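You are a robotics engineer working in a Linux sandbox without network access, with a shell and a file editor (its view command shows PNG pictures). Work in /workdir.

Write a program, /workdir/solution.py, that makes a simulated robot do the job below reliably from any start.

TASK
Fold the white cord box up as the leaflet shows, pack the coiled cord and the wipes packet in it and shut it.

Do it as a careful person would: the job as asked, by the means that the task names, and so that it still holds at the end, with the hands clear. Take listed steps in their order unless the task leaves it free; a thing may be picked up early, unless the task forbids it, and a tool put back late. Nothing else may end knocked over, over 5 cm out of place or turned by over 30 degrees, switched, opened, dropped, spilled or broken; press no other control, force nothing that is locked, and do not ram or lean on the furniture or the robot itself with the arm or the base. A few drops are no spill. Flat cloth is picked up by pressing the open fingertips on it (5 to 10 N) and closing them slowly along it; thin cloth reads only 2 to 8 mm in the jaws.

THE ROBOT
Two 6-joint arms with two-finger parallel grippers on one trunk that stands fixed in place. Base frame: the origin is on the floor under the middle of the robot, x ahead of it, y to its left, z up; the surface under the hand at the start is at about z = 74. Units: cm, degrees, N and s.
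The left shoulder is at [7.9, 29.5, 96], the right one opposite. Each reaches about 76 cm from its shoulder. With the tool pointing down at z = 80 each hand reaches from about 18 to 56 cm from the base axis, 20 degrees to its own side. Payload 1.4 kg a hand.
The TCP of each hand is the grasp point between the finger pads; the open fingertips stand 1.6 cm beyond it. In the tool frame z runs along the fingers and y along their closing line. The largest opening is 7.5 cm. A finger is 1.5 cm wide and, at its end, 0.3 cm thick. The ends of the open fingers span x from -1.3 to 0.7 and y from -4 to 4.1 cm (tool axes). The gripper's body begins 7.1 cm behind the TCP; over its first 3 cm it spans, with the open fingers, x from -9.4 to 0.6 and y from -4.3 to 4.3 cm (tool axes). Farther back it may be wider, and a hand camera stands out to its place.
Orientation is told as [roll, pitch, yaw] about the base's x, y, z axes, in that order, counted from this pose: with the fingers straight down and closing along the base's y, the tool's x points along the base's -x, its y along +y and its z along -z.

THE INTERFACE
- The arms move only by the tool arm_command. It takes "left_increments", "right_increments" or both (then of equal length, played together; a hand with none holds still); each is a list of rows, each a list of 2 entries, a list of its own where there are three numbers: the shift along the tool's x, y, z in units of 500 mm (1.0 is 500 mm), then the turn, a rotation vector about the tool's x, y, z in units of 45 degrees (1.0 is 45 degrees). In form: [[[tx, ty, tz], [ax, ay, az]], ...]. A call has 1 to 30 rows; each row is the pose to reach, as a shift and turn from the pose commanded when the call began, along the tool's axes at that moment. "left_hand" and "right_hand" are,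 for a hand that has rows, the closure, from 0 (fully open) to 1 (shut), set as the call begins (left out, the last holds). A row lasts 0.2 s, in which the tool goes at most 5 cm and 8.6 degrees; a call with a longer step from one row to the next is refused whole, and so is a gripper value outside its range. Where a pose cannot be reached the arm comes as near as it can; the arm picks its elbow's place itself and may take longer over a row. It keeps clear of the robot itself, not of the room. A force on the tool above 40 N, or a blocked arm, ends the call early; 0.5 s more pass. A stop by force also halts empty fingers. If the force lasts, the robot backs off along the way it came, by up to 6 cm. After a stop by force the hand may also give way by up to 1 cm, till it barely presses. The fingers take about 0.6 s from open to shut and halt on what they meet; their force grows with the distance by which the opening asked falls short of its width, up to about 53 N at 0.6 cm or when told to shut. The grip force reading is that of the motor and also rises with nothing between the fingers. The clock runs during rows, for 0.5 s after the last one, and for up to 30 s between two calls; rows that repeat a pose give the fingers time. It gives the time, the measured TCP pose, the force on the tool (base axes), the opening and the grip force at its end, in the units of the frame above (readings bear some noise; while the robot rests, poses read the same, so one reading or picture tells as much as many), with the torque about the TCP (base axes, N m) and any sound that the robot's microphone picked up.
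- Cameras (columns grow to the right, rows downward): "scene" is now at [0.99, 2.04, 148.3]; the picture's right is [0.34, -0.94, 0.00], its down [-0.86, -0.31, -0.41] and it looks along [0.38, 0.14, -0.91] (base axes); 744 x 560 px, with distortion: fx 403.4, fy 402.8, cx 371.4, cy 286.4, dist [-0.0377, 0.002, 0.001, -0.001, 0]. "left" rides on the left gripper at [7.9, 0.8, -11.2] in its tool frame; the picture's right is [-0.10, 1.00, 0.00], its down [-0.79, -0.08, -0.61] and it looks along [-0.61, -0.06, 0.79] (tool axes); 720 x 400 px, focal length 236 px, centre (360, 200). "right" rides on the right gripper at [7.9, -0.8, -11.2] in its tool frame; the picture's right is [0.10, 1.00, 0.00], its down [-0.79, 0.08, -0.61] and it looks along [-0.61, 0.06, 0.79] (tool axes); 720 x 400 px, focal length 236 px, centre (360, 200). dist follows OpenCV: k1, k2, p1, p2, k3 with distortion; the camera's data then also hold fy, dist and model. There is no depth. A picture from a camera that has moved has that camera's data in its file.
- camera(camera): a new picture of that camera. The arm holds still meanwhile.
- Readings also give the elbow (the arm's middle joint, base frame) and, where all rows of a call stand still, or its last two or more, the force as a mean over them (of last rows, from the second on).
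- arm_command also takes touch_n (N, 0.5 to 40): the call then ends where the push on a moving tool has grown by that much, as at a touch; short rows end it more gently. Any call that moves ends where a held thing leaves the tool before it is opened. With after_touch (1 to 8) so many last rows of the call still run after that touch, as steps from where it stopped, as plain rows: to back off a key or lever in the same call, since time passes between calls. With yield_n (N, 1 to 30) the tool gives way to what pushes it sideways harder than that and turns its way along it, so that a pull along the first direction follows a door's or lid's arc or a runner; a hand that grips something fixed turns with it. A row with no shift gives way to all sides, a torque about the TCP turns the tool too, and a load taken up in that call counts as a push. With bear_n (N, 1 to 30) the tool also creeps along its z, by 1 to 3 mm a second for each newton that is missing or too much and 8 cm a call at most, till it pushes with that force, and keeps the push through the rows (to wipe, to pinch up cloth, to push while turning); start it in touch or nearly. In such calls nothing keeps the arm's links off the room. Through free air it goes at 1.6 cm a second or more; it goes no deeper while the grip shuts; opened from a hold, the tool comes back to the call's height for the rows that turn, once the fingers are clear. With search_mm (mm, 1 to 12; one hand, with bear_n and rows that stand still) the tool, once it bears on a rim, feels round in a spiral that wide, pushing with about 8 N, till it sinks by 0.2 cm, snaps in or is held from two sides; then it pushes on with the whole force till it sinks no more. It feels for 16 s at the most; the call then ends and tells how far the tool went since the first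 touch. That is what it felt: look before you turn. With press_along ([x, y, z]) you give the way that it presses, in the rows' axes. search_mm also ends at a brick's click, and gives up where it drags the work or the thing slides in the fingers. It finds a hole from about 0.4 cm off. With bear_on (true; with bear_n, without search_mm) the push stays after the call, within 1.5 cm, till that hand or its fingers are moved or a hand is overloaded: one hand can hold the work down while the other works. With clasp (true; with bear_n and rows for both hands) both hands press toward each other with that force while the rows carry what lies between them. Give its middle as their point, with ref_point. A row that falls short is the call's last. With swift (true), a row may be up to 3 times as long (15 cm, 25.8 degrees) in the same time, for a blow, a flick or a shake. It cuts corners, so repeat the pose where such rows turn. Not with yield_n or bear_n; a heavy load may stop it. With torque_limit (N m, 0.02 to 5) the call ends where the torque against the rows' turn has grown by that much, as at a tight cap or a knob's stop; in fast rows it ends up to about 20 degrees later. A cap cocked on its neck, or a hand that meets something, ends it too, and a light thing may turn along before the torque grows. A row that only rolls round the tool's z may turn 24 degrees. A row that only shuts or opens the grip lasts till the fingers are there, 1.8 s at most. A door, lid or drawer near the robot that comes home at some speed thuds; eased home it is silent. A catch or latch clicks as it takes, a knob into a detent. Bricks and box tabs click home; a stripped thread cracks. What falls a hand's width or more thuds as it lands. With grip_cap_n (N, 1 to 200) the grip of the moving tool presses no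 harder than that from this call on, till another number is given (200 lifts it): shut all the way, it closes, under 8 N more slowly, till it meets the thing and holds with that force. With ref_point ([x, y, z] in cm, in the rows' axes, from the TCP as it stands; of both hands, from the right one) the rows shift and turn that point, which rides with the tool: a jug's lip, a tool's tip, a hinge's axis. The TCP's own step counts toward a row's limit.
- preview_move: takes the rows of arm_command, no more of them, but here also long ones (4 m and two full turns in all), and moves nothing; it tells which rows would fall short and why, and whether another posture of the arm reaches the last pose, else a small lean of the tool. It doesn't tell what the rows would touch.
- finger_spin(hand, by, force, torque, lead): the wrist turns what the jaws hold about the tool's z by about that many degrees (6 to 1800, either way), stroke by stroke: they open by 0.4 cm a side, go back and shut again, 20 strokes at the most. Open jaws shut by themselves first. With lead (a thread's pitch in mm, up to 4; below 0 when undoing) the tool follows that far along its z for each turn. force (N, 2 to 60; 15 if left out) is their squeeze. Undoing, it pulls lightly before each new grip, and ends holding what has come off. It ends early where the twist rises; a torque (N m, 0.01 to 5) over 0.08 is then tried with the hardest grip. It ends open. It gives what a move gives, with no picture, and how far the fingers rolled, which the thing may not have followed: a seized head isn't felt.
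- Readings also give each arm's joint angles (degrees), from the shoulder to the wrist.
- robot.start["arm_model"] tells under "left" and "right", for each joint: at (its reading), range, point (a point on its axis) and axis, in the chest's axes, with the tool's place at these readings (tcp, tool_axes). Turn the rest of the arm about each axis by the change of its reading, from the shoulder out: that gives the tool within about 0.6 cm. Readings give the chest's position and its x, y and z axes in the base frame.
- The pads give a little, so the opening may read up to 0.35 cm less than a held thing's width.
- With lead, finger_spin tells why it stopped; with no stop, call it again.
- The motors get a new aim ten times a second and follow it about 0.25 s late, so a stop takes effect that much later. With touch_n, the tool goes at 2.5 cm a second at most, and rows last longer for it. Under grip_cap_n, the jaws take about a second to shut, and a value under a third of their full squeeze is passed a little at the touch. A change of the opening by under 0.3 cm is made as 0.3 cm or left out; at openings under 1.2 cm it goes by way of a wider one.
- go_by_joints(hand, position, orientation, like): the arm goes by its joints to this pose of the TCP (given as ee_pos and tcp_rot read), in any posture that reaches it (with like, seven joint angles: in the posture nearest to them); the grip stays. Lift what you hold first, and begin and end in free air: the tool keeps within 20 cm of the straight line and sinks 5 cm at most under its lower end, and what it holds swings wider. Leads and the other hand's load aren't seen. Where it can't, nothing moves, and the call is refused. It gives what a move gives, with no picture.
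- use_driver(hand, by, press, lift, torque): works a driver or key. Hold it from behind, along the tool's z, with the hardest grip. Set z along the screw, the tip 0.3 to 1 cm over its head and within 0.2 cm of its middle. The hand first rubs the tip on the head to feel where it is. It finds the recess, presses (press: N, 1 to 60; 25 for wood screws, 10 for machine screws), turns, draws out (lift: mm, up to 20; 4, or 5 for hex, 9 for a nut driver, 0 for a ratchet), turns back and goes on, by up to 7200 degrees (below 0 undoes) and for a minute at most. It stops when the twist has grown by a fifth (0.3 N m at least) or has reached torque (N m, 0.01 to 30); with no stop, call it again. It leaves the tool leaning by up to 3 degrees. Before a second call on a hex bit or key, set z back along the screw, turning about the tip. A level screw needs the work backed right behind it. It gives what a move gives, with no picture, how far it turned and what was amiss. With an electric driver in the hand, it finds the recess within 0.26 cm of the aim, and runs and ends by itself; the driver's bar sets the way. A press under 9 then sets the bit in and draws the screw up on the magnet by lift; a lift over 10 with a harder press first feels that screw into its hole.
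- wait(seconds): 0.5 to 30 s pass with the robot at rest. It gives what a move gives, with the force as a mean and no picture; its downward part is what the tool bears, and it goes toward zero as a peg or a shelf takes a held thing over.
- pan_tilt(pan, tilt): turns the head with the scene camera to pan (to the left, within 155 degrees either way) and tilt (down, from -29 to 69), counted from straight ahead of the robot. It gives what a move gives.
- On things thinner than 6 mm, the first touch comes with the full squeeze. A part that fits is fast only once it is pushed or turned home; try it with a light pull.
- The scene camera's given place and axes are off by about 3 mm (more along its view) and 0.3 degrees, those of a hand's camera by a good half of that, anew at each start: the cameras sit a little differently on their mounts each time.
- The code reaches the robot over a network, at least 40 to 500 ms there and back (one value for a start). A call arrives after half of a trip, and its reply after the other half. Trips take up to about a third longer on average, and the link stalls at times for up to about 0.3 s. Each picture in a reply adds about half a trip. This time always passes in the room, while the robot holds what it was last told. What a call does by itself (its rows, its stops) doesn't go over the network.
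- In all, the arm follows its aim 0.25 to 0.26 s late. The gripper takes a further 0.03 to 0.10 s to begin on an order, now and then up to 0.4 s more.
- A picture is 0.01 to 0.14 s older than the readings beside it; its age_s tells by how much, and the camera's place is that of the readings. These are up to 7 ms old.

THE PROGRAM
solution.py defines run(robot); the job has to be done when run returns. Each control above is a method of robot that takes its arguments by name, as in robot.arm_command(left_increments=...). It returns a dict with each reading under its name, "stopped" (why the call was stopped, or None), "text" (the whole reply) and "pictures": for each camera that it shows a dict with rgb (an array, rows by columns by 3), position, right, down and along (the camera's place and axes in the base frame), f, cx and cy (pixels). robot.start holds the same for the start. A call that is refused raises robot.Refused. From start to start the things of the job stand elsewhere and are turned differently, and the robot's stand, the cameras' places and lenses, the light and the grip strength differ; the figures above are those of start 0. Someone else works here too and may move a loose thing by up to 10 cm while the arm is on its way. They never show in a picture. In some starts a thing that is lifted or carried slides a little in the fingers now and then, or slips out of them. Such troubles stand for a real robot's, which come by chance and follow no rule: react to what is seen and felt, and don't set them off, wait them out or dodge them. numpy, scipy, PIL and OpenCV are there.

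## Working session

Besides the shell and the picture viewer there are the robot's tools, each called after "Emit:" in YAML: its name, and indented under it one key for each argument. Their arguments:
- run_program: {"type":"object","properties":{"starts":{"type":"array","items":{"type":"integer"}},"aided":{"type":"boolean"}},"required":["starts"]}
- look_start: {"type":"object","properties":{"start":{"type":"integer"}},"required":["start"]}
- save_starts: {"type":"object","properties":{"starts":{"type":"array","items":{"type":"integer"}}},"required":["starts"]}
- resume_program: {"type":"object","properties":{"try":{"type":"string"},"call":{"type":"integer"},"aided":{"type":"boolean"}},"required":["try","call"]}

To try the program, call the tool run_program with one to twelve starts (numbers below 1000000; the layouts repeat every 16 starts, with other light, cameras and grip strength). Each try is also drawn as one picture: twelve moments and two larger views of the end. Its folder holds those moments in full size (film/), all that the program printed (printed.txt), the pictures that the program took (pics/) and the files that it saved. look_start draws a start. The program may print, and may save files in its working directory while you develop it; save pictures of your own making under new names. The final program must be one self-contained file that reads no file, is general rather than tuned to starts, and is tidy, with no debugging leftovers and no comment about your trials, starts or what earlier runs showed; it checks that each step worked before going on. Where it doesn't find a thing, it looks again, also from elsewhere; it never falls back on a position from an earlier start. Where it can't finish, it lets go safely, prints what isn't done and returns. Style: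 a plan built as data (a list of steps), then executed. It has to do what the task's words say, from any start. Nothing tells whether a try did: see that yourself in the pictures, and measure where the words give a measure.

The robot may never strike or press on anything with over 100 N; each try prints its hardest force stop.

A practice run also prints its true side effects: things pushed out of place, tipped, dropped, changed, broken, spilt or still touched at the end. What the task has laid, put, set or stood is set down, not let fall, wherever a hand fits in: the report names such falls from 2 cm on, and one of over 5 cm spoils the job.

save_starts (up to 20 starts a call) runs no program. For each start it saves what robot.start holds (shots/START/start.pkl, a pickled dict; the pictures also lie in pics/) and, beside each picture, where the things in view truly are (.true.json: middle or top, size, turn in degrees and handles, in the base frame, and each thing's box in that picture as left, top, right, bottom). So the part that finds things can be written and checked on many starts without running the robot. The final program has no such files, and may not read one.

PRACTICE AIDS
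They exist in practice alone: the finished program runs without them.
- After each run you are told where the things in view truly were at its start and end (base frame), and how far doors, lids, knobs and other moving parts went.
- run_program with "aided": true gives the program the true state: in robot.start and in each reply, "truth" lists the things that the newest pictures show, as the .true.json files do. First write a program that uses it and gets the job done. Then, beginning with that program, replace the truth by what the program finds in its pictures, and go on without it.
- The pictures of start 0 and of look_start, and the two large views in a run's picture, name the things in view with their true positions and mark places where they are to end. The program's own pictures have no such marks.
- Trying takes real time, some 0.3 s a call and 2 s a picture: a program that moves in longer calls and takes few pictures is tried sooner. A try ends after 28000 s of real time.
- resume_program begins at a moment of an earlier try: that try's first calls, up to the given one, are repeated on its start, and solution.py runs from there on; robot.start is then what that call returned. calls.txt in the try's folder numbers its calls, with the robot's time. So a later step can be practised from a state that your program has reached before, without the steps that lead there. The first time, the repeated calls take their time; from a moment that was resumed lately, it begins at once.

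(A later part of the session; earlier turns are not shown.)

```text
truly, at the end (base frame, cm): white cord box middle [37.6, -7.8, 74.1], turned 8.0 degrees; coiled cord middle [47.0, 40.6, 74.8], turned 77.0 degrees; white cord box inside top [37.6, -7.6, 74.3], turned 8.0 degrees; wipes packet middle [52.5, -18.7, 74.8], turned -1.0 degrees; orange patch cord middle [34.3, -36.0, 74.2]; white cord box lid flap middle [35.0, 11.3, 86.8], turned to -1.4 degrees (shut 90.0, open 0.0); blue patch cord middle [33.9, -45.4, 74.2]; white cord box wall top middle [38.4, -13.7, 78.9], turned to 82.3 degrees (shut 90.0, open 0.0); orange plug middle [47.9, -33.6, 74.5], turned -90.0 degrees; white cord box left front ear middle [32.9, -14.4, 76.6], turned to 89.6 degrees (shut 90.0, open 0.0); orange plug middle [47.9, -38.4, 74.5], turned -90.0 degrees; blue plug middle [47.5, -43.0, 74.5], turned -90.0 degrees; white cord box front wall middle [38.5, -14.0, 76.5], turned to 89.4 degrees (shut 90.0, open 0.0); white cord box inner wall middle [38.4, -13.3, 76.6], turned to 96.8 degrees (shut 90.0, open 0.0); blue plug middle [47.5, -47.8, 74.5], turned -90.0 degrees; white cord box lid middle [35.7, 5.8, 81.5], turned to -0.3 degrees (shut 90.0, open 0.0)
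truly, parts that move: white cord box right front ear turns from 90 (shut) to 0 (open) degrees: -0 at the start, -4.9 to 159.7 on the way, 89.6 at the end; white cord box right side turns from 90 (shut) to 0 (open) degrees: 0 at the start, 0 to 136.9 on the way, 88.8 at the end; white cord box left side turns from 90 (shut) to 0 (open) degrees: 0 at the start, -0.2 to 137.1 on the way, 88.8 at the end; white cord box left front ear turns from 90 (shut) to 0 (open) degrees: -0 at the start, -5.4 to 163.8 on the way, 89.6 at the end; white cord box front wall turns from 90 (shut) to 0 (open) degrees: -0 at the start, -0 to 92.6 on the way, 89.4 at the end; white cord box right back ear turns from 90 (shut) to 0 (open) degrees: 0 at the start, -4.9 to 163.6 on the way, 89.5 at the end; white cord box wall top turns from 90 (shut) to 0 (open) degrees: -0 at the start, -0 to 99 on the way, 82.3 at the end; white cord box inner wall turns from 90 (shut) to 0 (open) degrees: -0 at the start, -0 to 107.2 on the way, 96.8 at the end
Could not fold the lid's left wing: it found no way there; nothing moved.
  at call 466 Ls89 Lf90 F89 T82 I97 Rw89 | 37.6 -7.8 74.1 y97.7 t0
Could not fold the lid's left wing: a move was cut short: left hand out of reach, approached as far as the arm can: row 1 (row 1: the arm would meet the robot's body; short by 0.5 cm and 1.0 degrees).
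  at call 489 Ls89 Lf90 Rf90 F89 T82 I97 | 37.6 -7.8 74.1 y97.7 t0
Could not fold the lid's left wing: the left arm cannot follow the fold.
  at call 498 Ls89 Lf90 Rf90 F89 T82 I97 | 37.6 -7.8 74.1 y97.7 t0
Could not fold the lid's left wing: the left arm cannot follow the fold.
  at call 507 Ls89 Lf90 Rf90 F89 T82 I97 | 37.6 -7.8 74.1 y97.7 t0
calls 507 Ls89 Lf90 Rf90 F89 T82 I97 | 37.6 -7.8 74.1 y97.7 t0 C(47.0 40.6 74.8 y77 t0) W(52.5 -18.7 74.8 y-1 t0) [(375, 'click, click')]

start 46: the program ran to its end; ended at 1217 s after 646 calls; force stops 0; side effects: none; picture: runs/073_start46/film.png
truly, at the start (base frame, cm): white cord box middle [28.1, 5.0, 74.1], turned -97.0 degrees; coiled cord middle [41.5, 25.6, 74.8], turned 137.0 degrees; white cord box inside top [28.2, 5.0, 74.3], turned -97.0 degrees; wipes packet middle [34.0, -15.7, 74.8], turned -133.0 degrees; white cord box left back ear middle [37.9, 14.6, 74.1], turned to 0.0 degrees (shut 90.0, open 0.0); white cord box left side middle [29.4, 15.7, 74.1], turned to 0.0 degrees (shut 90.0, open 0.0); blue patch cord middle [28.9, -45.4, 74.2]; white cord box left lid wing middle [46.2, 12.4, 74.1], turned to 0.0 degrees (shut 90.0, open 0.0); orange patch cord middle [29.3, -36.0, 74.2]; white cord box left front ear middle [20.7, 16.8, 74.1], turned to -0.0 degrees (shut 90.0, open 0.0); white cord box back wall middle [36.6, 3.9, 74.1], turned to -0.0 degrees (shut 90.0, open 0.0); blue plug middle [42.5, -43.0, 74.5], turned -90.0 degrees; white cord box lid middle [44.7, 2.9, 74.1], turned to -0.0 degrees (shut 90.0, open 0.0); blue plug middle [42.5, -47.8, 74.5], turned -90.0 degrees; orange plug middle [42.9, -38.4, 74.5], turned -90.0 degrees; white cord box front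 wall middle [19.5, 6.1, 74.1], turned to -0.0 degrees (shut 90.0, open 0.0)
truly, at the end (base frame, cm): coiled cord middle [36.5, 4.6, 75.1], turned -13.0 degrees; white cord box inside top [33.9, 4.5, 74.3], turned 0.0 degrees; orange patch cord middle [29.3, -36.0, 74.2]; blue patch cord middle [28.9, -45.4, 74.2]; orange plug middle [42.9, -33.6, 74.5], turned -90.0 degrees; orange plug middle [42.9, -38.4, 74.5], turned -90.0 degrees; blue plug middle [42.5, -43.0, 74.5], turned -90.0 degrees; blue plug middle [42.5, -47.8, 74.5], turned -90.0 degrees; teal plug middle [42.9, -52.4, 74.5], turned -90.0 degrees; white cord box back wall middle [33.8, 10.7, 76.5], turned to 87.3 degrees (shut 90.0, open 0.0); white cord box left back ear middle [28.0, 10.2, 76.5], turned to 89.4 degrees (shut 90.0, open 0.0); light source middle [56.8, -46.0, 78.6], turned -90.0 degrees; white cord box lid middle [33.9, 5.0, 78.9], turned to 92.6 degrees (shut 90.0, open 0.0); white cord box left lid wing middle [25.9, 4.7, 77.1], turned to 89.6 degrees (shut 90.0, open 0.0); white cord box left side middle [25.4, 4.3, 76.5], turned to 89.2 degrees (shut 90.0, open 0.0); white cord box wall top middle [33.9, -1.6, 78.9], turned to 83.3 degrees (shut 90.0, open 0.0)
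truly, parts that move: white cord box left back ear turns from 90 (shut) to 0 (open) degrees: 0 at the start, -5.3 to 164 on the way, 89.4 at the end; white cord box left side turns from 90 (shut) to 0 (open) degrees: 0 at the start, -0.2 to 137.1 on the way, 89.2 at the end; white cord box left lid wing turns from 90 (shut) to 0 (open) degrees: 0 at the start, 0 to 153.2 on the way, 89.6 at the end; white cord box left front ear turns from 90 (shut) to 0 (open) degrees: -0 at the start, -5.4 to 163.7 on the way, 89.6 at the end; white cord box back wall turns from 90 (shut) to 0 (open) degrees: -0 at the start, -11.1 to 90.5 on the way, 87.3 at the end; white cord box lid turns from 90 (shut) to 0 (open) degrees: -0 at the start, -4.1 to 92.6 on the way, 92.6 at the end; white cord box front wall turns from 90 (shut) to 0 (open) degrees: -0 at the start, -0 to 95.4 on the way, 89.4 at the end; white cord box lid flap turns from 90 (shut) to 0 (open) degrees: 0 at the start, -17 to 111.7 on the way, 86.9 at the end
Could not fold the lid's left wing: a move was cut short: left hand out of reach, approached as far as the arm can: row 1 (row 1: the arm would meet the robot's body; short by 0.8 cm and 1.0 degrees).
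  at call 477 Lf90 Rf90 F89 T83 I96 D-2 P-4 | 37.9 -6.9 74.1 y98.3 t0
The box is folded, packed and shut.
calls 646 Ls89 Rs89 T83 B87 D93 Lw90 C(36.5 4.6 75.1 y-13 t0) W(28.8 3.9 75.1 y-89 t0) [(384, 'click, click')]

start 31: the program ran to its end; ended at 917 s after 469 calls; force stops 0; side effects: none; picture: runs/073_start31/film.png
truly, at the start (base frame, cm): white cord box middle [33.9, 4.4, 74.1], turned -108.0 degrees; coiled cord middle [43.9, 28.2, 74.8], turned -123.0 degrees; white cord box inside top [34.0, 4.3, 74.3], turned -108.0 degrees; wipes packet middle [33.1, -24.5, 74.8], turned 44.0 degrees; white cord box left front ear middle [28.8, 17.4, 74.1], turned to -0.0 degrees (shut 90.0, open 0.0); white cord box left side middle [37.2, 14.6, 74.1], turned to -0.0 degrees (shut 90.0, open 0.0); white cord box left back ear middle [45.4, 12.0, 74.1], turned to 0.0 degrees (shut 90.0, open 0.0); white cord box front wall middle [25.7, 7.1, 74.1], turned to -0.0 degrees (shut 90.0, open 0.0); white cord box right side middle [30.5, -5.8, 74.1], turned to 0.0 degrees (shut 90.0, open 0.0); white cord box wall top middle [23.1, 7.9, 74.1], turned to -0.0 degrees (shut 90.0, open 0.0); white cord box right back ear middle [38.7, -8.5, 74.1], turned to 0.0 degrees (shut 90.0, open 0.0); white cord box inner wall middle [20.6, 8.7, 74.1], turned to -0.0 degrees (shut 90.0, open 0.0); white cord box right front ear middle [22.1, -3.1, 74.1], turned to -0.0 degrees (shut 90.0, open 0.0); white cord box back wall middle [42.1, 1.7, 74.1], turned to -0.0 degrees (shut 90.0, open 0.0); white cord box right lid wing middle [47.0, -10.1, 74.1], turned to 0.0 degrees (shut 90.0, open 0.0); white cord box left lid wing middle [53.0, 8.3, 74.1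], turned to 0.0 degrees (shut 90.0, open 0.0)
truly, at the end (base frame, cm): white cord box middle [37.4, -6.2, 74.1], turned 9.0 degrees; coiled cord middle [46.4, 41.0, 74.8], turned -104.0 degrees; white cord box inside top [37.4, -6.1, 74.3], turned 9.0 degrees; wipes packet middle [52.8, -21.5, 74.8], turned 0.0 degrees; white cord box lid flap middle [34.4, 13.3, 86.2], turned to -2.7 degrees (shut 90.0, open 0.0); orange patch cord middle [34.3, -41.0, 74.2]; blue patch cord middle [33.9, -50.4, 74.2]; orange plug middle [47.9, -38.6, 74.5], turned -90.0 degrees; white cord box wall top middle [38.3, -12.1, 78.9], turned to 81.8 degrees (shut 90.0, open 0.0); white cord box left front ear middle [32.9, -12.9, 76.6], turned to 89.6 degrees (shut 90.0, open 0.0); orange plug middle [47.9, -43.4, 74.5], turned -90.0 degrees; white cord box front wall middle [38.4, -12.4, 76.5], turned to 89.4 degrees (shut 90.0, open 0.0); white cord box lid middle [35.3, 7.6, 81.2], turned to -1.7 degrees (shut 90.0, open 0.0); blue plug middle [47.5, -48.0, 74.5], turned -90.0 degrees; white cord box inner wall middle [38.3, -11.7, 76.6], turned to 97.2 degrees (shut 90.0, open 0.0); white cord box left lid wing middle [25.7, 6.3, 81.4], turned to 0.7 degrees (shut 90.0, open 0.0)
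truly, parts that move: white cord box left front ear turns from 90 (shut) to 0 (open) degrees: -0 at the start, -6.4 to 161.5 on the way, 89.6 at the end; white cord box left side turns from 90 (shut) to 0 (open) degrees: -0 at the start, -0.2 to 137.6 on the way, 88.8 at the end; white cord box left back ear turns from 90 (shut) to 0 (open) degrees: 0 at the start, -6.4 to 162.7 on the way, 90.5 at the end; white cord box front wall turns from 90 (shut) to 0 (open) degrees: -0 at the start, -0 to 92.4 on the way, 89.4 at the end; white cord box right side turns from 90 (shut) to 0 (open) degrees: 0 at the start, 0 to 142 on the way, 88.8 at the end; white cord box wall top turns from 90 (shut) to 0 (open) degrees: -0 at the start, -0 to 98.3 on the way, 81.8 at the end; white cord box right back ear turns from 90 (shut) to 0 (open) degrees: 0 at the start, -16.4 to 156.4 on the way, 87.4 at the end; white cord box inner wall turns from 90 (shut) to 0 (open) degrees: -0 at the start, -0 to 106.9 on the way, 97.2 at the end
Could not fold the lid's left wing: a move was cut short: left hand out of reach, approached as far as the arm can: row 1 (row 1: the arm would meet the robot's body; short by 0.5 cm and 0.0 degrees).
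  at call 442 Ls89 Lf90 Rf90 F89 T82 I97 D-2 Rw88 P-3 | 37.4 -6.2 74.1 y98.9 t0
Could not fold the lid's left wing: the left arm cannot follow the fold.
  at call 451 Ls89 Lf90 Rf90 F89 T82 I97 D-2 Rw88 P-3 | 37.4 -6.2 74.1 y98.9 t0
Could not fold the lid's left wing: the left arm cannot follow the fold.
  at call 460 Ls89 Lf90 Rf90 F89 T82 I97 D-2 Rw88 P-3 | 37.4 -6.2 74.1 y98.9 t0
Could not fold the lid's left wing: the left arm cannot follow the fold.
  at call 469 Ls89 Lf90 Rf90 F89 T82 I97 D-2 Rw87 P-3 | 37.4 -6.2 74.1 y98.9 t0
calls 469 Ls89 Lf90 Rf90 F89 T82 I97 D-2 Rw87 P-3 | 37.4 -6.2 74.1 y98.9 t0 C(46.4 41.0 74.8 y-104 t0) W(52.8 -21.5 74.8 y0 t0) [(356, 'click, click')]
```

```bash
cd /workdir; ls; wc -l src/*.py; ls runs | tail -30; cat mk.sh lg.sh
```

```text
ba.py
ba2.py
body.py
e1.py
err.py
err2.py
final.py
fits.pkl
head.py
kin.py
lg.sh
lib0.py
lib1.py
mk.sh
mock.py
mockall.sh
mos.py
old
per.py
pics
reach.py
reach2.py
rl.sh
runs
shots
sl.sh
solution.py
src
start0
sub.py
t1.py
t2.py
t3.py
v
vis.py
   97 src/a_geom.py
  159 src/b_arm.py
  116 src/c_card.py
  268 src/d_see.py
  171 src/e_rig.py
  195 src/f_job.py
  302 src/g_fold.py
  265 src/h_pack.py
   59 src/i_plan.py
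  117 src/x_dev.py
 1749 total
066_start0
066_start1
066_start10
066_start11
066_start12
066_start13
066_start14
066_start15
066_start2
066_start3
066_start5
066_start8
067_start5
068_start5
069_start5
070_start14
071_start9
072_start9
073_start16
073_start17
073_start18
073_start20
073_start21
073_start22
073_start23
073_start25
073_start27
073_start28
073_start31
073_start46
# mk.sh final | mk.sh [checkpoint file] ; env STOP, MAXFAIL, EXP
cat src/[a-i]_*.py > final.py
if [ "$1" = final ]; then cp final.py solution.py; python3 -c "import solution"; exit; fi
cat final.py src/x_dev.py $EXP > solution.py
echo "STOP=${STOP:-100};MAXFAIL=${MAXFAIL:-4}" >> solution.py
python3 - "$1" <<'Q'
import sys,base64,zlib,pickle
f=sys.argv[1]
if f:
    b=open(f,'rb').read();print('resume at call',pickle.loads(b)['n'])
    open('solution.py','a').write('\nSTATE=%r\n'%base64.b64encode(zlib.compress(b)))
else: open('solution.py','a').write('\nSTATE=None\n')
Q
cd /tmp && python3 -c "import runpy;runpy.run_path('/workdir/solution.py')"
# lg.sh run from to
awk -v a=$2 -v b=$3 '{n=($1=="STOP"||$1=="SOUND")?$2:$1; if(n~/^[0-9]+$/)c=n+0; if(c>=a&&c<=b)print}' runs/$1/log.txt | sed "s/roll_front_wall/roll/; s/ t0//g; ${4:-s/ C(.*//}" | cut -c1-${W:-190}
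```

```bash
cd /workdir; cat src/a_geom.py src/b_arm.py src/e_rig.py
```

```text
"""Fold the cord box as its leaflet shows, pack the cord and the wipes, and shut it."""
import re
from itertools import chain, product, takewhile

import cv2
import numpy as np
from scipy.ndimage import map_coordinates
from scipy.optimize import least_squares
from scipy.spatial import ConvexHull
from scipy.spatial.transform import Rotation

HANDS = ("left", "right")
SIGN = {"left": 1, "right": -1}
TABLE_Z = 74.0
TIP = 1.65                                  # fingertips beyond the TCP, cm
DOWN = np.diag([-1.0, 1.0, -1.0])           # tool axes with the fingers straight down


class Failure(Exception):
    """A step could not be done."""


# ---------------------------------------------------------------- poses (4 x 4, cm)

def turn(axis, degrees):
    """Rotation matrix about an axis."""
    x, y, z = np.asarray(axis, float) / np.linalg.norm(axis)
    k = np.array([[0, -z, y], [z, 0, -x], [-y, x, 0]])
    a = np.radians(degrees)
    return np.eye(3) + np.sin(a) * k + (1 - np.cos(a)) * k @ k


def from_rotvec(degrees):
    size = np.linalg.norm(degrees)
    return turn(degrees, size) if size > 1e-9 else np.eye(3)


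def to_rotvec(matrix):
    return np.degrees(cv2.Rodrigues(np.ascontiguousarray(matrix))[0].ravel()) if np.trace(matrix) < 2.99 \
        else np.degrees([matrix[2, 1] - matrix[1, 2], matrix[0, 2] - matrix[2, 0], matrix[1, 0] - matrix[0, 1]]) / 2


def pose(position=(0, 0, 0), rotation=None):
    out = np.eye(4)
    out[:3, 3] = position
    if rotation is not None:
        out[:3, :3] = rotation
    return out


def small_pose(x):
    """Pose from a rotation vector (degrees) and a shift."""
    return pose(x[3:6], from_rotvec(x[:3]))


def flat_pose(x, y, yaw, z=0.0):
    return pose((x, y, z), turn((0, 0, 1), yaw))


def up(height):
    return pose((0, 0, height))


def heading(a):
    """Degrees by which a pose's first axis is turned about the vertical."""
    return np.degrees(np.arctan2(a[1, 0], a[0, 0]))


def hinge_pose(point, axis, degrees):
    rotation = turn(axis, degrees)
    return pose(point - rotation @ point, rotation)


def inverse(a):
    return pose(-a[:3, :3].T @ a[:3, 3], a[:3, :3].T)


def apply(a, points):
    return np.asarray(points, float) @ a[:3, :3].T + a[:3, 3]


def rpy(roll, pitch, yaw):
    return Rotation.from_euler("xyz", [roll, pitch, yaw], degrees=True).as_matrix() @ DOWN


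def close_to(a, b, distance, degrees):
    gap = inverse(a) @ b
    return np.linalg.norm(gap[:2, 3]) < distance and abs(heading(gap)) < degrees


def between(a, b, step, swing):
    """Poses from a (left out) to b, at most step cm and swing degrees apart."""
    spin = to_rotvec(a[:3, :3].T @ b[:3, :3])
    shift = b[:3, 3] - a[:3, 3]
    n = max(1, int(np.ceil(max(np.linalg.norm(shift) / step, np.linalg.norm(spin) / swing) - 1e-6)))
    return [pose(a[:3, 3] + shift * i / n, a[:3, :3] @ from_rotvec(spin * i / n)) for i in range(1, n + 1)]


# ---------------------------------------------------------------- one arm

JOINTS = [0, 1, 3, 4, 5, 6]                 # the readings' joints that really move
FRICTION = np.array([0.40, 1.25, 0.85, 0.70, 0.62, 0.65])   # degrees a joint trails its command
STIFFNESS = np.array([80.0, 80.0, 80.0, 10.0, 10.0, 10.0])  # N m a radian
TRAIL_BIAS = np.array([0.0, 0.0, -0.2, 0.0, 0.0, 0.0])
# Prior spread of: joint offsets (6), base turn and shift (6), tool turn and shift (6), backlash (6)
ERROR_SPREAD = np.array([2, 3, 3, 3, 3, 3, .7, 1.2, .7, 1.5, 1, 1, 1.5, .5, 2, .25, .25, .25, .25, .05, .05, .1, .1, .15])
STAND = (14.4, 85.0)                        # x of the front and z of the top of the robot's own stand
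HAND_BALLS = np.array([(8.3, 0, -12.7, 3.2), (-2, 2.2, -4.4, 5.4), (-2, -2.2, -4.4, 5.4), (-8.2, 0, -9.5, 5.5)])    # x, y, z, radius


class Arm:
    """Kinematics of one arm, and the learned difference between its readings and its true pose."""

    def __init__(self, side, start):
        model = start["arm_model"][side]
        chest = pose(start["chest position"], np.array(start["chest axes"], float).T)
        self.side = side
        self.zero = np.array(model["at"], float)[JOINTS]
        self.limits = np.array(model["range"], float)[JOINTS]
        self.points = apply(chest, np.array(model["point"])[JOINTS])
        self.axes = np.array(model["axis"], float)[JOINTS] @ chest[:3, :3].T
        self.axes /= np.linalg.norm(self.axes, axis=1)[:, None]
        self.home = chest @ pose(model["tcp"], Rotation.from_matrix(np.array(model["tool_axes"]).T).as_matrix())
        self.cross = np.array([[[0, -z, y], [z, 0, -x], [-y, x, 0]] for x, y, z in self.axes])
        self.cross2 = self.cross @ self.cross
        self.error = np.zeros(len(ERROR_SPREAD))
        self.sightings = []
        self.play = np.zeros(6)             # the side, -1 to 1, from which each joint came
        self.lead = np.zeros(6)             # how far each joint's command is ahead of its aim
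        self.push = np.zeros(3)             # the force that the fingertips are to exert
        self.q = None
        self.read(start)
        self.command = self.reading
        self.aim = self.sent = self.q.copy()

    def read(self, reply):
        self.reading = pose(reply[self.side + "_ee_pos"], rpy(*reply[self.side + "_tcp_rot"]))
        q = self.solve(self.reading, np.array(reply[self.side + "_joint angles"], float)[JOINTS], margin=-9)[0]
        self.moved = np.zeros(6) if self.q is None else q - self.q
        self.play = np.clip(self.play + self.moved / 0.3, -1, 1)
        self.q = q
        self.width = reply[self.side + "_gripper_width"]
        self.force = np.array(reply[self.side + "_ft_force"], float)

    def chain(self, q):
        """The nominal tool pose, and each joint's point and axis."""
        angles = np.radians(q - self.zero)
        turns = np.eye(3) + np.sin(angles)[:, None, None] * self.cross + (1 - np.cos(angles))[:, None, None] * self.cross2
        rotation, shift, points, axes = np.eye(3), np.zeros(3), [], []
        for point, axis, step in zip(self.points, self.axes, turns):
            points.append(rotation @ point + shift)
            axes.append(rotation @ axis)
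            rotation = rotation @ step
            shift = points[-1] - rotation @ point
        return pose(shift, rotation) @ self.home, np.array(points), np.array(axes)

    def solve(self, target, seed, margin=2.5):
        """Joint angles for a nominal pose, and by how much (cm) they miss it."""
        q = np.array(seed, float)
        for _ in range(40):
            tool, points, axes = self.chain(q)
            gap = np.r_[target[:3, 3] - tool[:3, 3], 0.2 * to_rotvec(target[:3, :3] @ tool[:3, :3].T)]
            if np.linalg.norm(gap) < 2e-3:
                break
            jacobian = np.r_[np.radians(np.cross(axes, tool[:3, 3] - points).T), 0.2 * axes.T]
            step = np.linalg.solve(jacobian.T @ jacobian + 1e-4 * np.eye(6), jacobian.T @ gap)
            moved = np.clip(q + step * min(1, 25 / np.abs(step).max()), self.limits[:, 0] + margin, self.limits[:, 1] - margin)
            if np.abs(moved - q).max() < 1e-3:
                break
            q = moved
        return q, np.linalg.norm(gap)

    def base_error(self, error):
        return pose(self.points[0]) @ small_pose(error[6:12]) @ pose(-self.points[0])

    def seen_pose(self, q, play, error):
        return self.base_error(error) @ self.chain(q + error[:6] - error[18:] * play)[0] @ small_pose(error[12:18])

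    def true_pose(self):
        return self.seen_pose(self.q, self.play, self.error)

    def joints_for(self, target, seed):
        """Joint readings at which the real fingers are at the target (backlash aside), and the miss."""
        nominal = inverse(self.base_error(self.error)) @ target @ inverse(small_pose(self.error[12:18]))
        offset = self.error[:6]
        self.limits += offset[:, None]
        q, miss = self.solve(nominal, seed + offset)
        self.limits -= offset[:, None]
        return q - offset, miss

    def clearance(self, q):
        """How far the hand stays from the robot's stand."""
        centres = apply(self.chain(q)[0], HAND_BALLS[:, :3])[:, ::2]
        return (np.linalg.norm(np.maximum(centres - STAND, 0), axis=1) - HAND_BALLS[:, 3]).min()

    def learn(self):
        """Fit the error model to all sightings: (joints, play, seen tool pose, weight matrix)."""
        def misfit(x):
            error = x * ERROR_SPREAD
            rows = [x]
            for q, play, seen, weight in self.sightings:
                gap = inverse(seen) @ self.seen_pose(q, play, error)
                rows.append(weight @ np.r_[to_rotvec(gap[:3, :3]), gap[:3, 3]])
            return np.concatenate(rows)
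        fit = least_squares(misfit, self.error / ERROR_SPREAD, loss="soft_l1", f_scale=2.0, max_nfev=12)
        self.error = fit.x * ERROR_SPREAD

    def commands(self, path, pushes):
        """Nominal poses to command so that the real fingers follow the path and push, soft joints and all."""
        out = []
        for target, self.push in zip(path, pushes):
            q, miss = self.joints_for(target, self.aim)
            if miss > 0.25:
                raise Failure("the %s arm cannot reach %s" % (self.side, np.round(target[:3, 3], 1)))
            self.lead = np.clip(self.lead + (q - self.aim) * FRICTION / 0.15, -FRICTION, FRICTION)
            self.aim = q
            out.append(self.command_now())
        return out

    def give(self):
        """Degrees that each joint gives way for each newton at the fingertips."""
        tool, points, axes = self.chain(self.aim)
        return np.degrees(np.cross(axes, apply(tool, (0, 0, TIP)) - points) / 100 / STIFFNESS[:, None])

    def command_now(self):
        self.sent = self.aim + self.lead + self.error[18:] * np.clip(self.lead / FRICTION, -1, 1) + self.give() @ self.push
        return self.chain(np.clip(self.sent + TRAIL_BIAS, self.limits[:, 0] + 0.7, self.limits[:, 1] - 0.7))[0]

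    def tip_stiffness(self):
        """Force at the fingertips for each cm that they are pushed aside."""
        tool, points, axes = self.chain(self.aim)
        levers = np.cross(axes, apply(tool, (0, 0, TIP)) - points)
        return np.linalg.inv(levers.T @ (levers / STIFFNESS[:, None]) / 100)

    def adapt(self, limit):
        """Tell the load on the fingertips from the joints' friction, and aim anew with it."""
        give, ahead = self.give(), self.sent - self.q
        load = np.clip(give @ self.push, ahead - FRICTION, ahead + FRICTION)
        load = np.where(self.moved * np.sign(self.lead) > 0.1, ahead - np.sign(self.lead) * FRICTION, load)
        push = np.linalg.lstsq(give / FRICTION[:, None], load / FRICTION, rcond=None)[0]
        rest = np.clip(load - give @ push, -FRICTION, FRICTION)
        self.push = np.minimum(push * min(1, limit / (np.linalg.norm(push) + 1e-9)), (limit, limit, 2))
        gap = self.aim + self.error[18:] * self.play - self.q
        self.lead = np.sign(np.where(np.abs(gap) > 0.06, gap, self.lead)) * FRICTION + 0.9 * rest
        return self.command_now()

    def correct(self):
        """The next command that takes the joints from where they stick to their aim."""
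        gap = self.aim + self.error[18:] * self.play - self.q
        for j in range(6):
            if abs(gap[j]) > 0.06:
                same_way = gap[j] * self.lead[j] > 0
                self.lead[j] = self.lead[j] + gap[j] if same_way else np.sign(gap[j]) * FRICTION[j] * 0.95
        self.lead = np.clip(self.lead, -2.5 * FRICTION, 2.5 * FRICTION)
        return self.command_now()



# ---------------------------------------------------------------- both arms and the cameras

def finger_pose(tip, rotation, offset=(0, 0, 0)):
    """Tool pose that puts the fingertips' middle (plus an offset in tool axes) at a point."""
    return pose(np.asarray(tip, float) - rotation @ (np.array([0, 0, TIP]) + offset), rotation)


class Spot:
    """A pose of the real fingers, and the force that they exert there."""

    def __init__(self, tool, push=(0, 0, 0)):
        self.pose = tool
        self.push = np.asarray(push, float)


class Rig:
    """Moves the real fingers to poses in the room, and takes pictures."""

    def __init__(self, robot):
        self.robot = robot
        self.arms = {side: Arm(side, robot.start) for side in HANDS}
        self.target = {side: arm.true_pose() for side, arm in self.arms.items()}
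        self.head = None
        self.camera_lift = 0.0
        self.clicks = 0
        self.berth = 1.0                    # how far the hands are to stay from the robot's stand
        self.carrying = False               # whether it matters when a held thing leaves the jaws

    def take(self, reply):
        for arm in self.arms.values():
            arm.read(reply)
        return self.listen(reply)

    def listen(self, reply):
        self.clicks += sum(line.count("click") for line in re.findall(r"heard.*", reply["text"]))
        return reply

    def wait(self, seconds):
        self.take(self.robot.wait(seconds=seconds))

    def start_over(self):
        """Aim from where the hands are, with no push."""
        for side, arm in self.arms.items():
            arm.aim, arm.lead, arm.push = arm.q.copy(), np.zeros(6), np.zeros(3)
            self.target[side] = arm.true_pose()

    def send(self, commands, grips=None, **options):
        """Play lists of nominal poses, one list a hand."""
        count = max(len(rows) for rows in commands.values())
        rows = {side: poses + poses[-1:] * (count - len(poses)) for side, poses in commands.items()}
        last = {side: self.arms[side].command for side in rows}
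        fine = {side: [] for side in rows}
        for i in range(count):
            parts = {side: between(last[side], rows[side][i], 4.8, 8.2) for side in rows}
            for side, part in parts.items():
                fine[side] += part + part[-1:] * (max(map(len, parts.values())) - len(part))
                last[side] = rows[side][i]
        while any(fine.values()):
            call = dict(options)
            for side, poses in fine.items():
                rows = [inverse(self.arms[side].command) @ row for row in poses[:30]]
                call[side + "_increments"] = [[(row[:3, 3] / 50).tolist(), (to_rotvec(row[:3, :3]) / 45).tolist()] for row in rows]
                if grips and side in grips:
                    call[side + "_hand"] = float(np.clip(1 - grips[side] / 7.5, 0, 1))
            reply = self.take(self.robot.arm_command(**call))
            for side, poses in fine.items():
                self.arms[side].command = poses[:30][-1]
            stopped = reply["stopped"] or next(iter(re.findall(r".*out of reach.*", reply["text"])), None)
            if not stopped:
                fine = {side: poses[30:] for side, poses in fine.items()}
                continue
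            fine = {side: fine.get(side, [self.arms[side].command]) for side in (HANDS if reply["stopped"] else fine)}
            self.berth += 0.7 * ("robot's body" in stopped)
            for side in fine:
                self.arms[side].command = self.arms[side].reading
                if not reply["stopped"]:    # where a row fell short, the commanded pose is unknown till it is set anew
                    self.take(self.robot.go_by_joints(
                        hand=side, position=reply[side + "_ee_pos"], orientation=reply[side + "_tcp_rot"], like=reply[side + "_joint angles"]))
            if "left the tool" not in stopped or self.carrying:
                raise Failure("a move was cut short: " + stopped)
            row = int(re.search(r"row (\d+)", stopped).group(1))
            return self.send({side: poses[row - 1:] or poses[-1:] for side, poses in fine.items()}, grips, **options)

    def move(self, ways, grips=None, step=2.5, swing=6.0, rest=0, **options):
        """Take each hand through its list of spots. grips: opening in cm, set as the move begins."""
        commands = {}
        for side, way in ways.items():
            arm, last = self.arms[side], self.target[side]
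            path, pushes = [], [arm.push]
            for spot in way:
                part = between(last, spot.pose, step, swing)
                part += part[-1:] * (int(np.linalg.norm(spot.push - pushes[-1]) / 3) + 1 - len(part))
                path += part
                pushes += list(np.linspace(pushes[-1], spot.push, len(part) + 1)[1:])
                last = spot.pose
            commands[side] = arm.commands(path, pushes[1:])
            commands[side] += commands[side][-1:] * rest
            self.target[side] = last
        self.send(commands, grips, **options)

    def grip(self, side, opening, **options):
        """Open or shut the fingers, and wait till they have come to rest. Gives the opening reached."""
        arm = self.arms[side]
        for attempt in range(6):
            before = arm.width
            self.send({side: [arm.command] * 3}, {side: opening}, **options)
            if abs(arm.width - opening) < 0.35 or attempt and abs(arm.width - before) < 0.05:
                break
        return arm.width

    def settle(self, *sides, within=0.2):
        """In free air, nudge the joints till the fingertips are at their target."""
        for _ in range(5):
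            off = [side for side in sides if np.linalg.norm(self.tip_error(side)) > within]
            if not off:
                break
            self.send({side: [self.arms[side].correct()] * 2 for side in off})

    def press_to(self, side, tool, opening, limit, within=0.2):
        """Take the fingertips to a pose against the card's spring, pushing as hard as it takes, up to a limit."""
        arm = self.arms[side]
        self.move({side: [Spot(tool, arm.push)]}, {side: opening}, step=0.5)
        for _ in range(4):
            if np.linalg.norm(self.tip_error(side)) < within:
                break
            self.send({side: [arm.adapt(limit)] * 2})

    def tip_error(self, side):
        return apply(self.arms[side].true_pose(), (0, 0, TIP)) - apply(self.target[side], (0, 0, TIP))

    def scene_view(self, head):
        if head != self.head:
            self.take(self.robot.pan_tilt(pan=head[0], tilt=head[1]))
            self.wait(0.5)
            self.head = head
        view = View(self.listen(self.robot.camera(camera="scene"))["pictures"]["scene"])
        view.pose = up(self.camera_lift) @ view.pose
        return view

    def hand_view(self, side):
        self.wait(0.5)
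        arm, view = self.arms[side], View(self.listen(self.robot.camera(camera=side))["pictures"][side])
        view.pose = arm.seen_pose(arm.q, arm.play, arm.error) @ inverse(arm.reading) @ view.pose
        return view

    def sight(self, side, box, angles):
        """Learn where a hand really is from its picture of the card. Tells if the picture served."""
        arm, view = self.arms[side], self.hand_view(side)
        guess = arm.seen_pose(arm.q, arm.play, arm.error)
        mount, outline = inverse(guess) @ view.pose, Outline(box, angles, view.pose[:3, 3])
        points = outline.points(box, angles)
        points = points[:, view.inside(view.project(points[0])) & ~outline.ridge]
        ridge = np.zeros(points.shape[1], bool)

        def fit(start):
            def draw(x):
                return view.project(points, start @ small_pose(x) @ mount)
            x, covariance = fit_edges(view, draw, ridge, np.array([4, 4, 4, 1, 1, 1.0]), (30, 20, 10, 5, 3, 2, 2))
            return *support(view, draw(x), ridge), start @ small_pose(x), covariance
        if len(ridge) < 60:
            return False
        starts = product((0, -4, 4), (0, -4, 4), *[(0,)] * 4) if len(arm.sightings) < 2 else [np.zeros(6)]
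        borne, belied, seen, covariance = max((fit(guess @ small_pose(start)) for start in starts), key=lambda f: f[0] - f[1])
        if borne < max(50, 8 * belied, 0.4 * len(ridge)):
            return False
        covariance = 4 * covariance + np.diag([0.12, 0.12, 0.12, 0.05, 0.05, 0.05]) ** 2
        arm.sightings.append((arm.q, arm.play, seen, np.linalg.cholesky(np.linalg.inv(covariance)).T))
        arm.learn()
        return True
```

```bash
cd /workdir; cat src/f_job.py src/i_plan.py
```

```text
# ---------------------------------------------------------------- moving about the box
# Spots are written for the left hand, in a frame at the box whose first axis points away from the robot;
# for the right hand they are mirrored.

OTHER = {"left": "right", "right": "left"}
ASIDE = {side: pose((30, 35 * SIGN[side], 100), DOWN) for side in HANDS}
HEAD_TURNS = ((3, 60), (20, 65), (-14, 65))
FAR_CORNER = (-0.6, -0.17, 0)               # of the shut fingertips, in tool axes
NO_PUSH = (0, 0, 0)
ELBOW_BENT = 40                             # degrees; a straighter arm is hard to steer


def lean(roll=0, pitch=0, yaw=0):
    """Fingers down, then yawed, pitched (below 0: pointing ahead) and rolled (below 0: pointing inward)."""
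    return turn((1, 0, 0), roll) @ turn((0, 1, 0), pitch) @ turn((0, 0, 1), yaw) @ DOWN


def mirror(side):
    return np.diag([1.0, SIGN[side], 1.0, 1.0])


def back(distance):
    """In tool axes, a step back along the fingers."""
    return pose((0, 0, -distance))


def tip_height(tool):
    return apply(tool, (0, 0, TIP))[2] - TABLE_Z


def polar(radius, degrees):
    return radius * np.array([np.cos(np.radians(degrees)), np.sin(np.radians(degrees))])


def steps(first, last, spacing):
    return np.linspace(first, last, int(np.ceil(abs(last - first) / spacing)) + 1)


def expect(condition, otherwise):
    if not condition:
        raise Failure(otherwise)


class Hands:
    """Keeps track of the box, and moves the hands about it."""

    def __init__(self, robot):
        self.rig = Rig(robot)
        self.box = None
        self.angles = {}                    # of the folds made so far
        self.guesses = []                   # other angles that the step in hand may have left
        self.view = None

    def locate(self):
        """Find the box near where it was, else anywhere, else with the head turned."""
        for head in HEAD_TURNS:
            self.view = view = self.rig.scene_view(head)
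            shapes = [{**self.angles, **guess} for guess in [{}] + self.guesses]
            if self.box is None:
                found = search_box(view, {}, (38, 5), range(-180, 180, 6))
            else:
                yaws = heading(self.box) + np.arange(-90, 91, 6)
                found = (best_of(track_box(view, self.box, shape) for shape in shapes)
                         or best_of(search_box(view, shape, self.box[:2, 3], yaws) for shape in shapes))
            if found:
                _, self.box, self.angles = found
                return
        raise Failure("the box is not to be seen")

    def measure(self, name):
        """The angle of a fold in the last picture."""
        self.angles[name] = scan_fold(self.view, self.box, self.angles, name)
        return self.angles[name]

    def confirm(self, name, low, high):
        """With the hands aside, see that a fold rests between two angles."""
        self.aside()
        self.locate()
        angle = self.angles.get(name, 0)
        expect(low <= angle <= high or low <= self.measure(name) <= high, "the %s rests at %.0f degrees" % (name, angle))

    @property
    def frame(self):
        return self.box @ flat_pose(0, 0, -90 if "left back ear" in self.angles and heading(self.box) > 45 else 0)

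    def spot(self, side, tip, rotation, push=NO_PUSH, offset=(0, 0, 0)):
        frame = self.frame @ mirror(side)
        return Spot(frame @ finger_pose(tip, rotation, offset) @ mirror(side), frame[:3, :3] @ push)

    def grip_at(self, side, tip, rotation):
        """The same, as a tool pose in the box frame."""
        return inverse(self.box) @ self.spot(side, tip, rotation).pose

    def go(self, side, *way, **options):
        """way: (tip, rotation[, push[, offset]]) for each spot."""
        self.rig.move({side: [self.spot(side, *spot) for spot in way]}, **options)

    def follow(self, side, tools, **options):
        self.rig.move({side: [Spot(tool) for tool in tools]}, **options)

    def reachable(self, side, *tools):
        arm = self.rig.arms[side]
        return all(miss < 0.1 and q[2] > ELBOW_BENT and arm.clearance(q) > self.rig.berth
                   for q, miss in (arm.joints_for(tool, arm.aim) for tool in tools))

    def leant(self, side, tool, most):
        """The pose, leant about the fingertips toward the shoulder or away from the stand till it is in reach; or None."""
        tip = apply(tool, (0, 0, TIP))
        axes = np.cross(tip - self.rig.arms[side].points[0], (0, 0, 1)), (0, 1, 0)
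        tools = (hinge_pose(tip, axis, angle) @ tool for angle in np.arange(0, most + 1, 2) for axis in axes)
        return next((tool for tool in tools if self.reachable(side, tool)), None)

    def within_reach(self, side, tool):
        leant = self.leant(side, tool, 40)
        expect(leant is not None, "the %s arm cannot reach %s" % (side, np.round(tool[:3, 3])))
        return leant

    def first_reachable(self, side, angles, tools):
        """The first of these angles for which the hand can reach all of tools(angle)."""
        angle = next((angle for angle in angles if self.reachable(side, *tools(angle))), None)
        expect(angle is not None, "the %s arm cannot follow the fold" % side)
        return angle

    def ease(self, side):
        if self.rig.arms[side].push.any():
            self.follow(side, [self.rig.target[side]])

    def retreat(self, side, tools):
        """Stop pushing, and go by these poses as far as the arm reaches."""
        self.ease(side)
        tools = list(takewhile(lambda tool: tool is not None, (self.leant(side, tool, 40) for tool in tools)))
        if tools:
            self.follow(side, tools, step=2)

    def rise(self, side, height=8):
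        """Go straight up till the fingertips are this high over the table."""
        tool = self.rig.target[side]
        self.retreat(side, [up(lift) @ tool for lift in steps(0, max(0, height - tip_height(tool)), 2)[1:]])

    def withdraw(self, side, distance):
        """Draw the fingers back along themselves."""
        self.retreat(side, [self.rig.target[side] @ back(length) for length in steps(0, distance, 2)[1:]])

    def free_height(self, side):
        """At which the fingertips pass over all that lies between the box and the hand's place aside."""
        return 19 if side == "left" and self.angles.get("back wall", 0) > 15 else 8

    def come_over(self, side, tool, **options):
        """Come from aside till the hand is some way above this pose."""
        heights = max(self.free_height(side), tip_height(tool) + 7), tip_height(tool) + 7
        tools = [self.within_reach(side, up(height - tip_height(tool)) @ tool) for height in heights]
        self.follow(side, tools, step=3, swing=8, **options)

    def aside(self, *sides):
        """Take these hands, or both, out of the way and out of the picture."""
        sides = [side for side in sides or HANDS if not np.allclose(self.rig.target[side], ASIDE[side])]
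        for side in sides:
            self.rise(side, self.free_height(side))
        if sides:
            self.rig.move({side: [Spot(ASIDE[side])] for side in sides}, step=4, swing=8)

    def approach(self, ways, opening):
        """Go by poses in the box frame, one list a hand, and see that the box has not been moved meanwhile."""
        self.rig.move({side: [Spot(self.within_reach(side, self.box @ tool)) for tool in way] for side, way in ways.items()},
                      {side: opening for side in ways}, step=4, swing=8)
        before = self.box
        self.locate()
        expect(close_to(before, self.box, 1.5, 5), "the box has been moved")

    def hold(self, side, u, v, rotation, force, inward=0):
        """Press the card to the table with the shut fingertips, and see where the box is then."""
        self.approach({side: [up(7.7) @ self.grip_at(side, (u, v, 0.3), rotation)]}, 0)
        self.hold_at_once(side, u, v, rotation, force, inward)

    def hold_at_once(self, side, u, v, rotation, force, inward=0):
        """The same without a look beforehand, for a box that lies aslant on the other hand's fingertips."""
        spot = self.spot(side, (u, v, 0.3), rotation, (0, -inward, -force))
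        tool = self.within_reach(side, spot.pose)
        self.rise(side)
        self.follow(side, [self.within_reach(side, up(height) @ tool) for height in (7.7, 1.7)], grips={side: 0})
        self.rig.move({side: [Spot(up(-0.1) @ tool), Spot(tool, (0, 0, -force)), Spot(tool, spot.push)]}, step=0.5)
        self.locate()

    def take_wall(self, side, grip, opening, force):
        """Come down on a standing wall and pinch it. grip: the tool's pose in the box frame."""
        self.approach({side: [up(6) @ grip]}, opening)
        self.follow(side, [self.box @ grip])
        self.rig.settle(side)
        self.rig.grip(side, 0, grip_cap_n=force)
        self.check_pinch(side, "wall")

    def check_pinch(self, side, name):
        expect(0.08 < self.rig.arms[side].width < 1.5, "the %s is not between the fingers" % name)


# ---------------------------------------------------------------- the plan

ATTEMPTS = 4
PLAN = [
    # what is done, where the box has to stand for it, how, and with what
    ("find the blank, the cord and the wipes", None, Job.survey),
    ("gauge the left hand", None, Job.sight_hand, "left", SIGHTS),
    ("gauge the right hand", None, Job.sight_hand, "right", SIGHTS),
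    ("gauge the left hand in steep poses", "flat", Job.sight_hand, "left", STEEP_SIGHTS),
    ("gauge the right hand in steep poses", "flat", Job.sight_hand, "right", STEEP_SIGHTS),
    ("fold up the right side", "flat", Job.fold_side, "right"),
    ("fold up the left side", "flat", Job.fold_side, "left"),
    ("fold in the right back ear", "flat", Job.fold_ear, "right", "back"),
    ("fold in the left back ear", "flat", Job.fold_ear, "left", "back"),
    ("fold in the left front ear", "sideways", Job.fold_ear, "left", "front"),
    ("fold in the right front ear", "sideways", Job.fold_ear, "right", "front"),
    ("roll the front wall over the ears till its tabs click", "sideways", Job.close_front),
    ("raise the back wall and the lid", "farther out", Job.raise_lid),
    ("fold the lid's right wing", "farther out", Job.fold_wing, "right"),
    ("fold the lid's left wing", "farther out", Job.fold_wing, "left"),
    ("fold the lid's flap", "farther out", Job.fold_flap),
    ("pack the cord", "packing", Job.pack, "cord"),
    ("pack the wipes", "packing", Job.pack, "wipes"),
    ("leave room for the lid's wings", "packing", Job.tidy_cord),
    ("shut the lid", "packing", Job.shut_lid),
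]


def attempt(job, words, place, action, *arguments):
    """Try a step once. Tells if it worked; if not, the hands have let go."""
    try:
        if place:
            job.arrange(place)
        action(job, *arguments)
        job.guesses = []
        return True
    except (Failure, job.rig.robot.Refused) as failure:
        print("Could not %s: %s." % (words, failure))
    for _ in range(ATTEMPTS):
        try:
            job.let_go()
            break
        except (Failure, job.rig.robot.Refused) as failure:
            print("Could not let go: %s." % failure)
    return False


def execute(job, plan):
    for index, step in enumerate(plan):
        if not any(attempt(job, *step) for _ in range(ATTEMPTS)):
            print("Not done: %s." % "; ".join(words for words, *_ in plan[index:]))
            return
    print("The box is folded, packed and shut.")


def run(robot):
    execute(Job(robot), PLAN)
```

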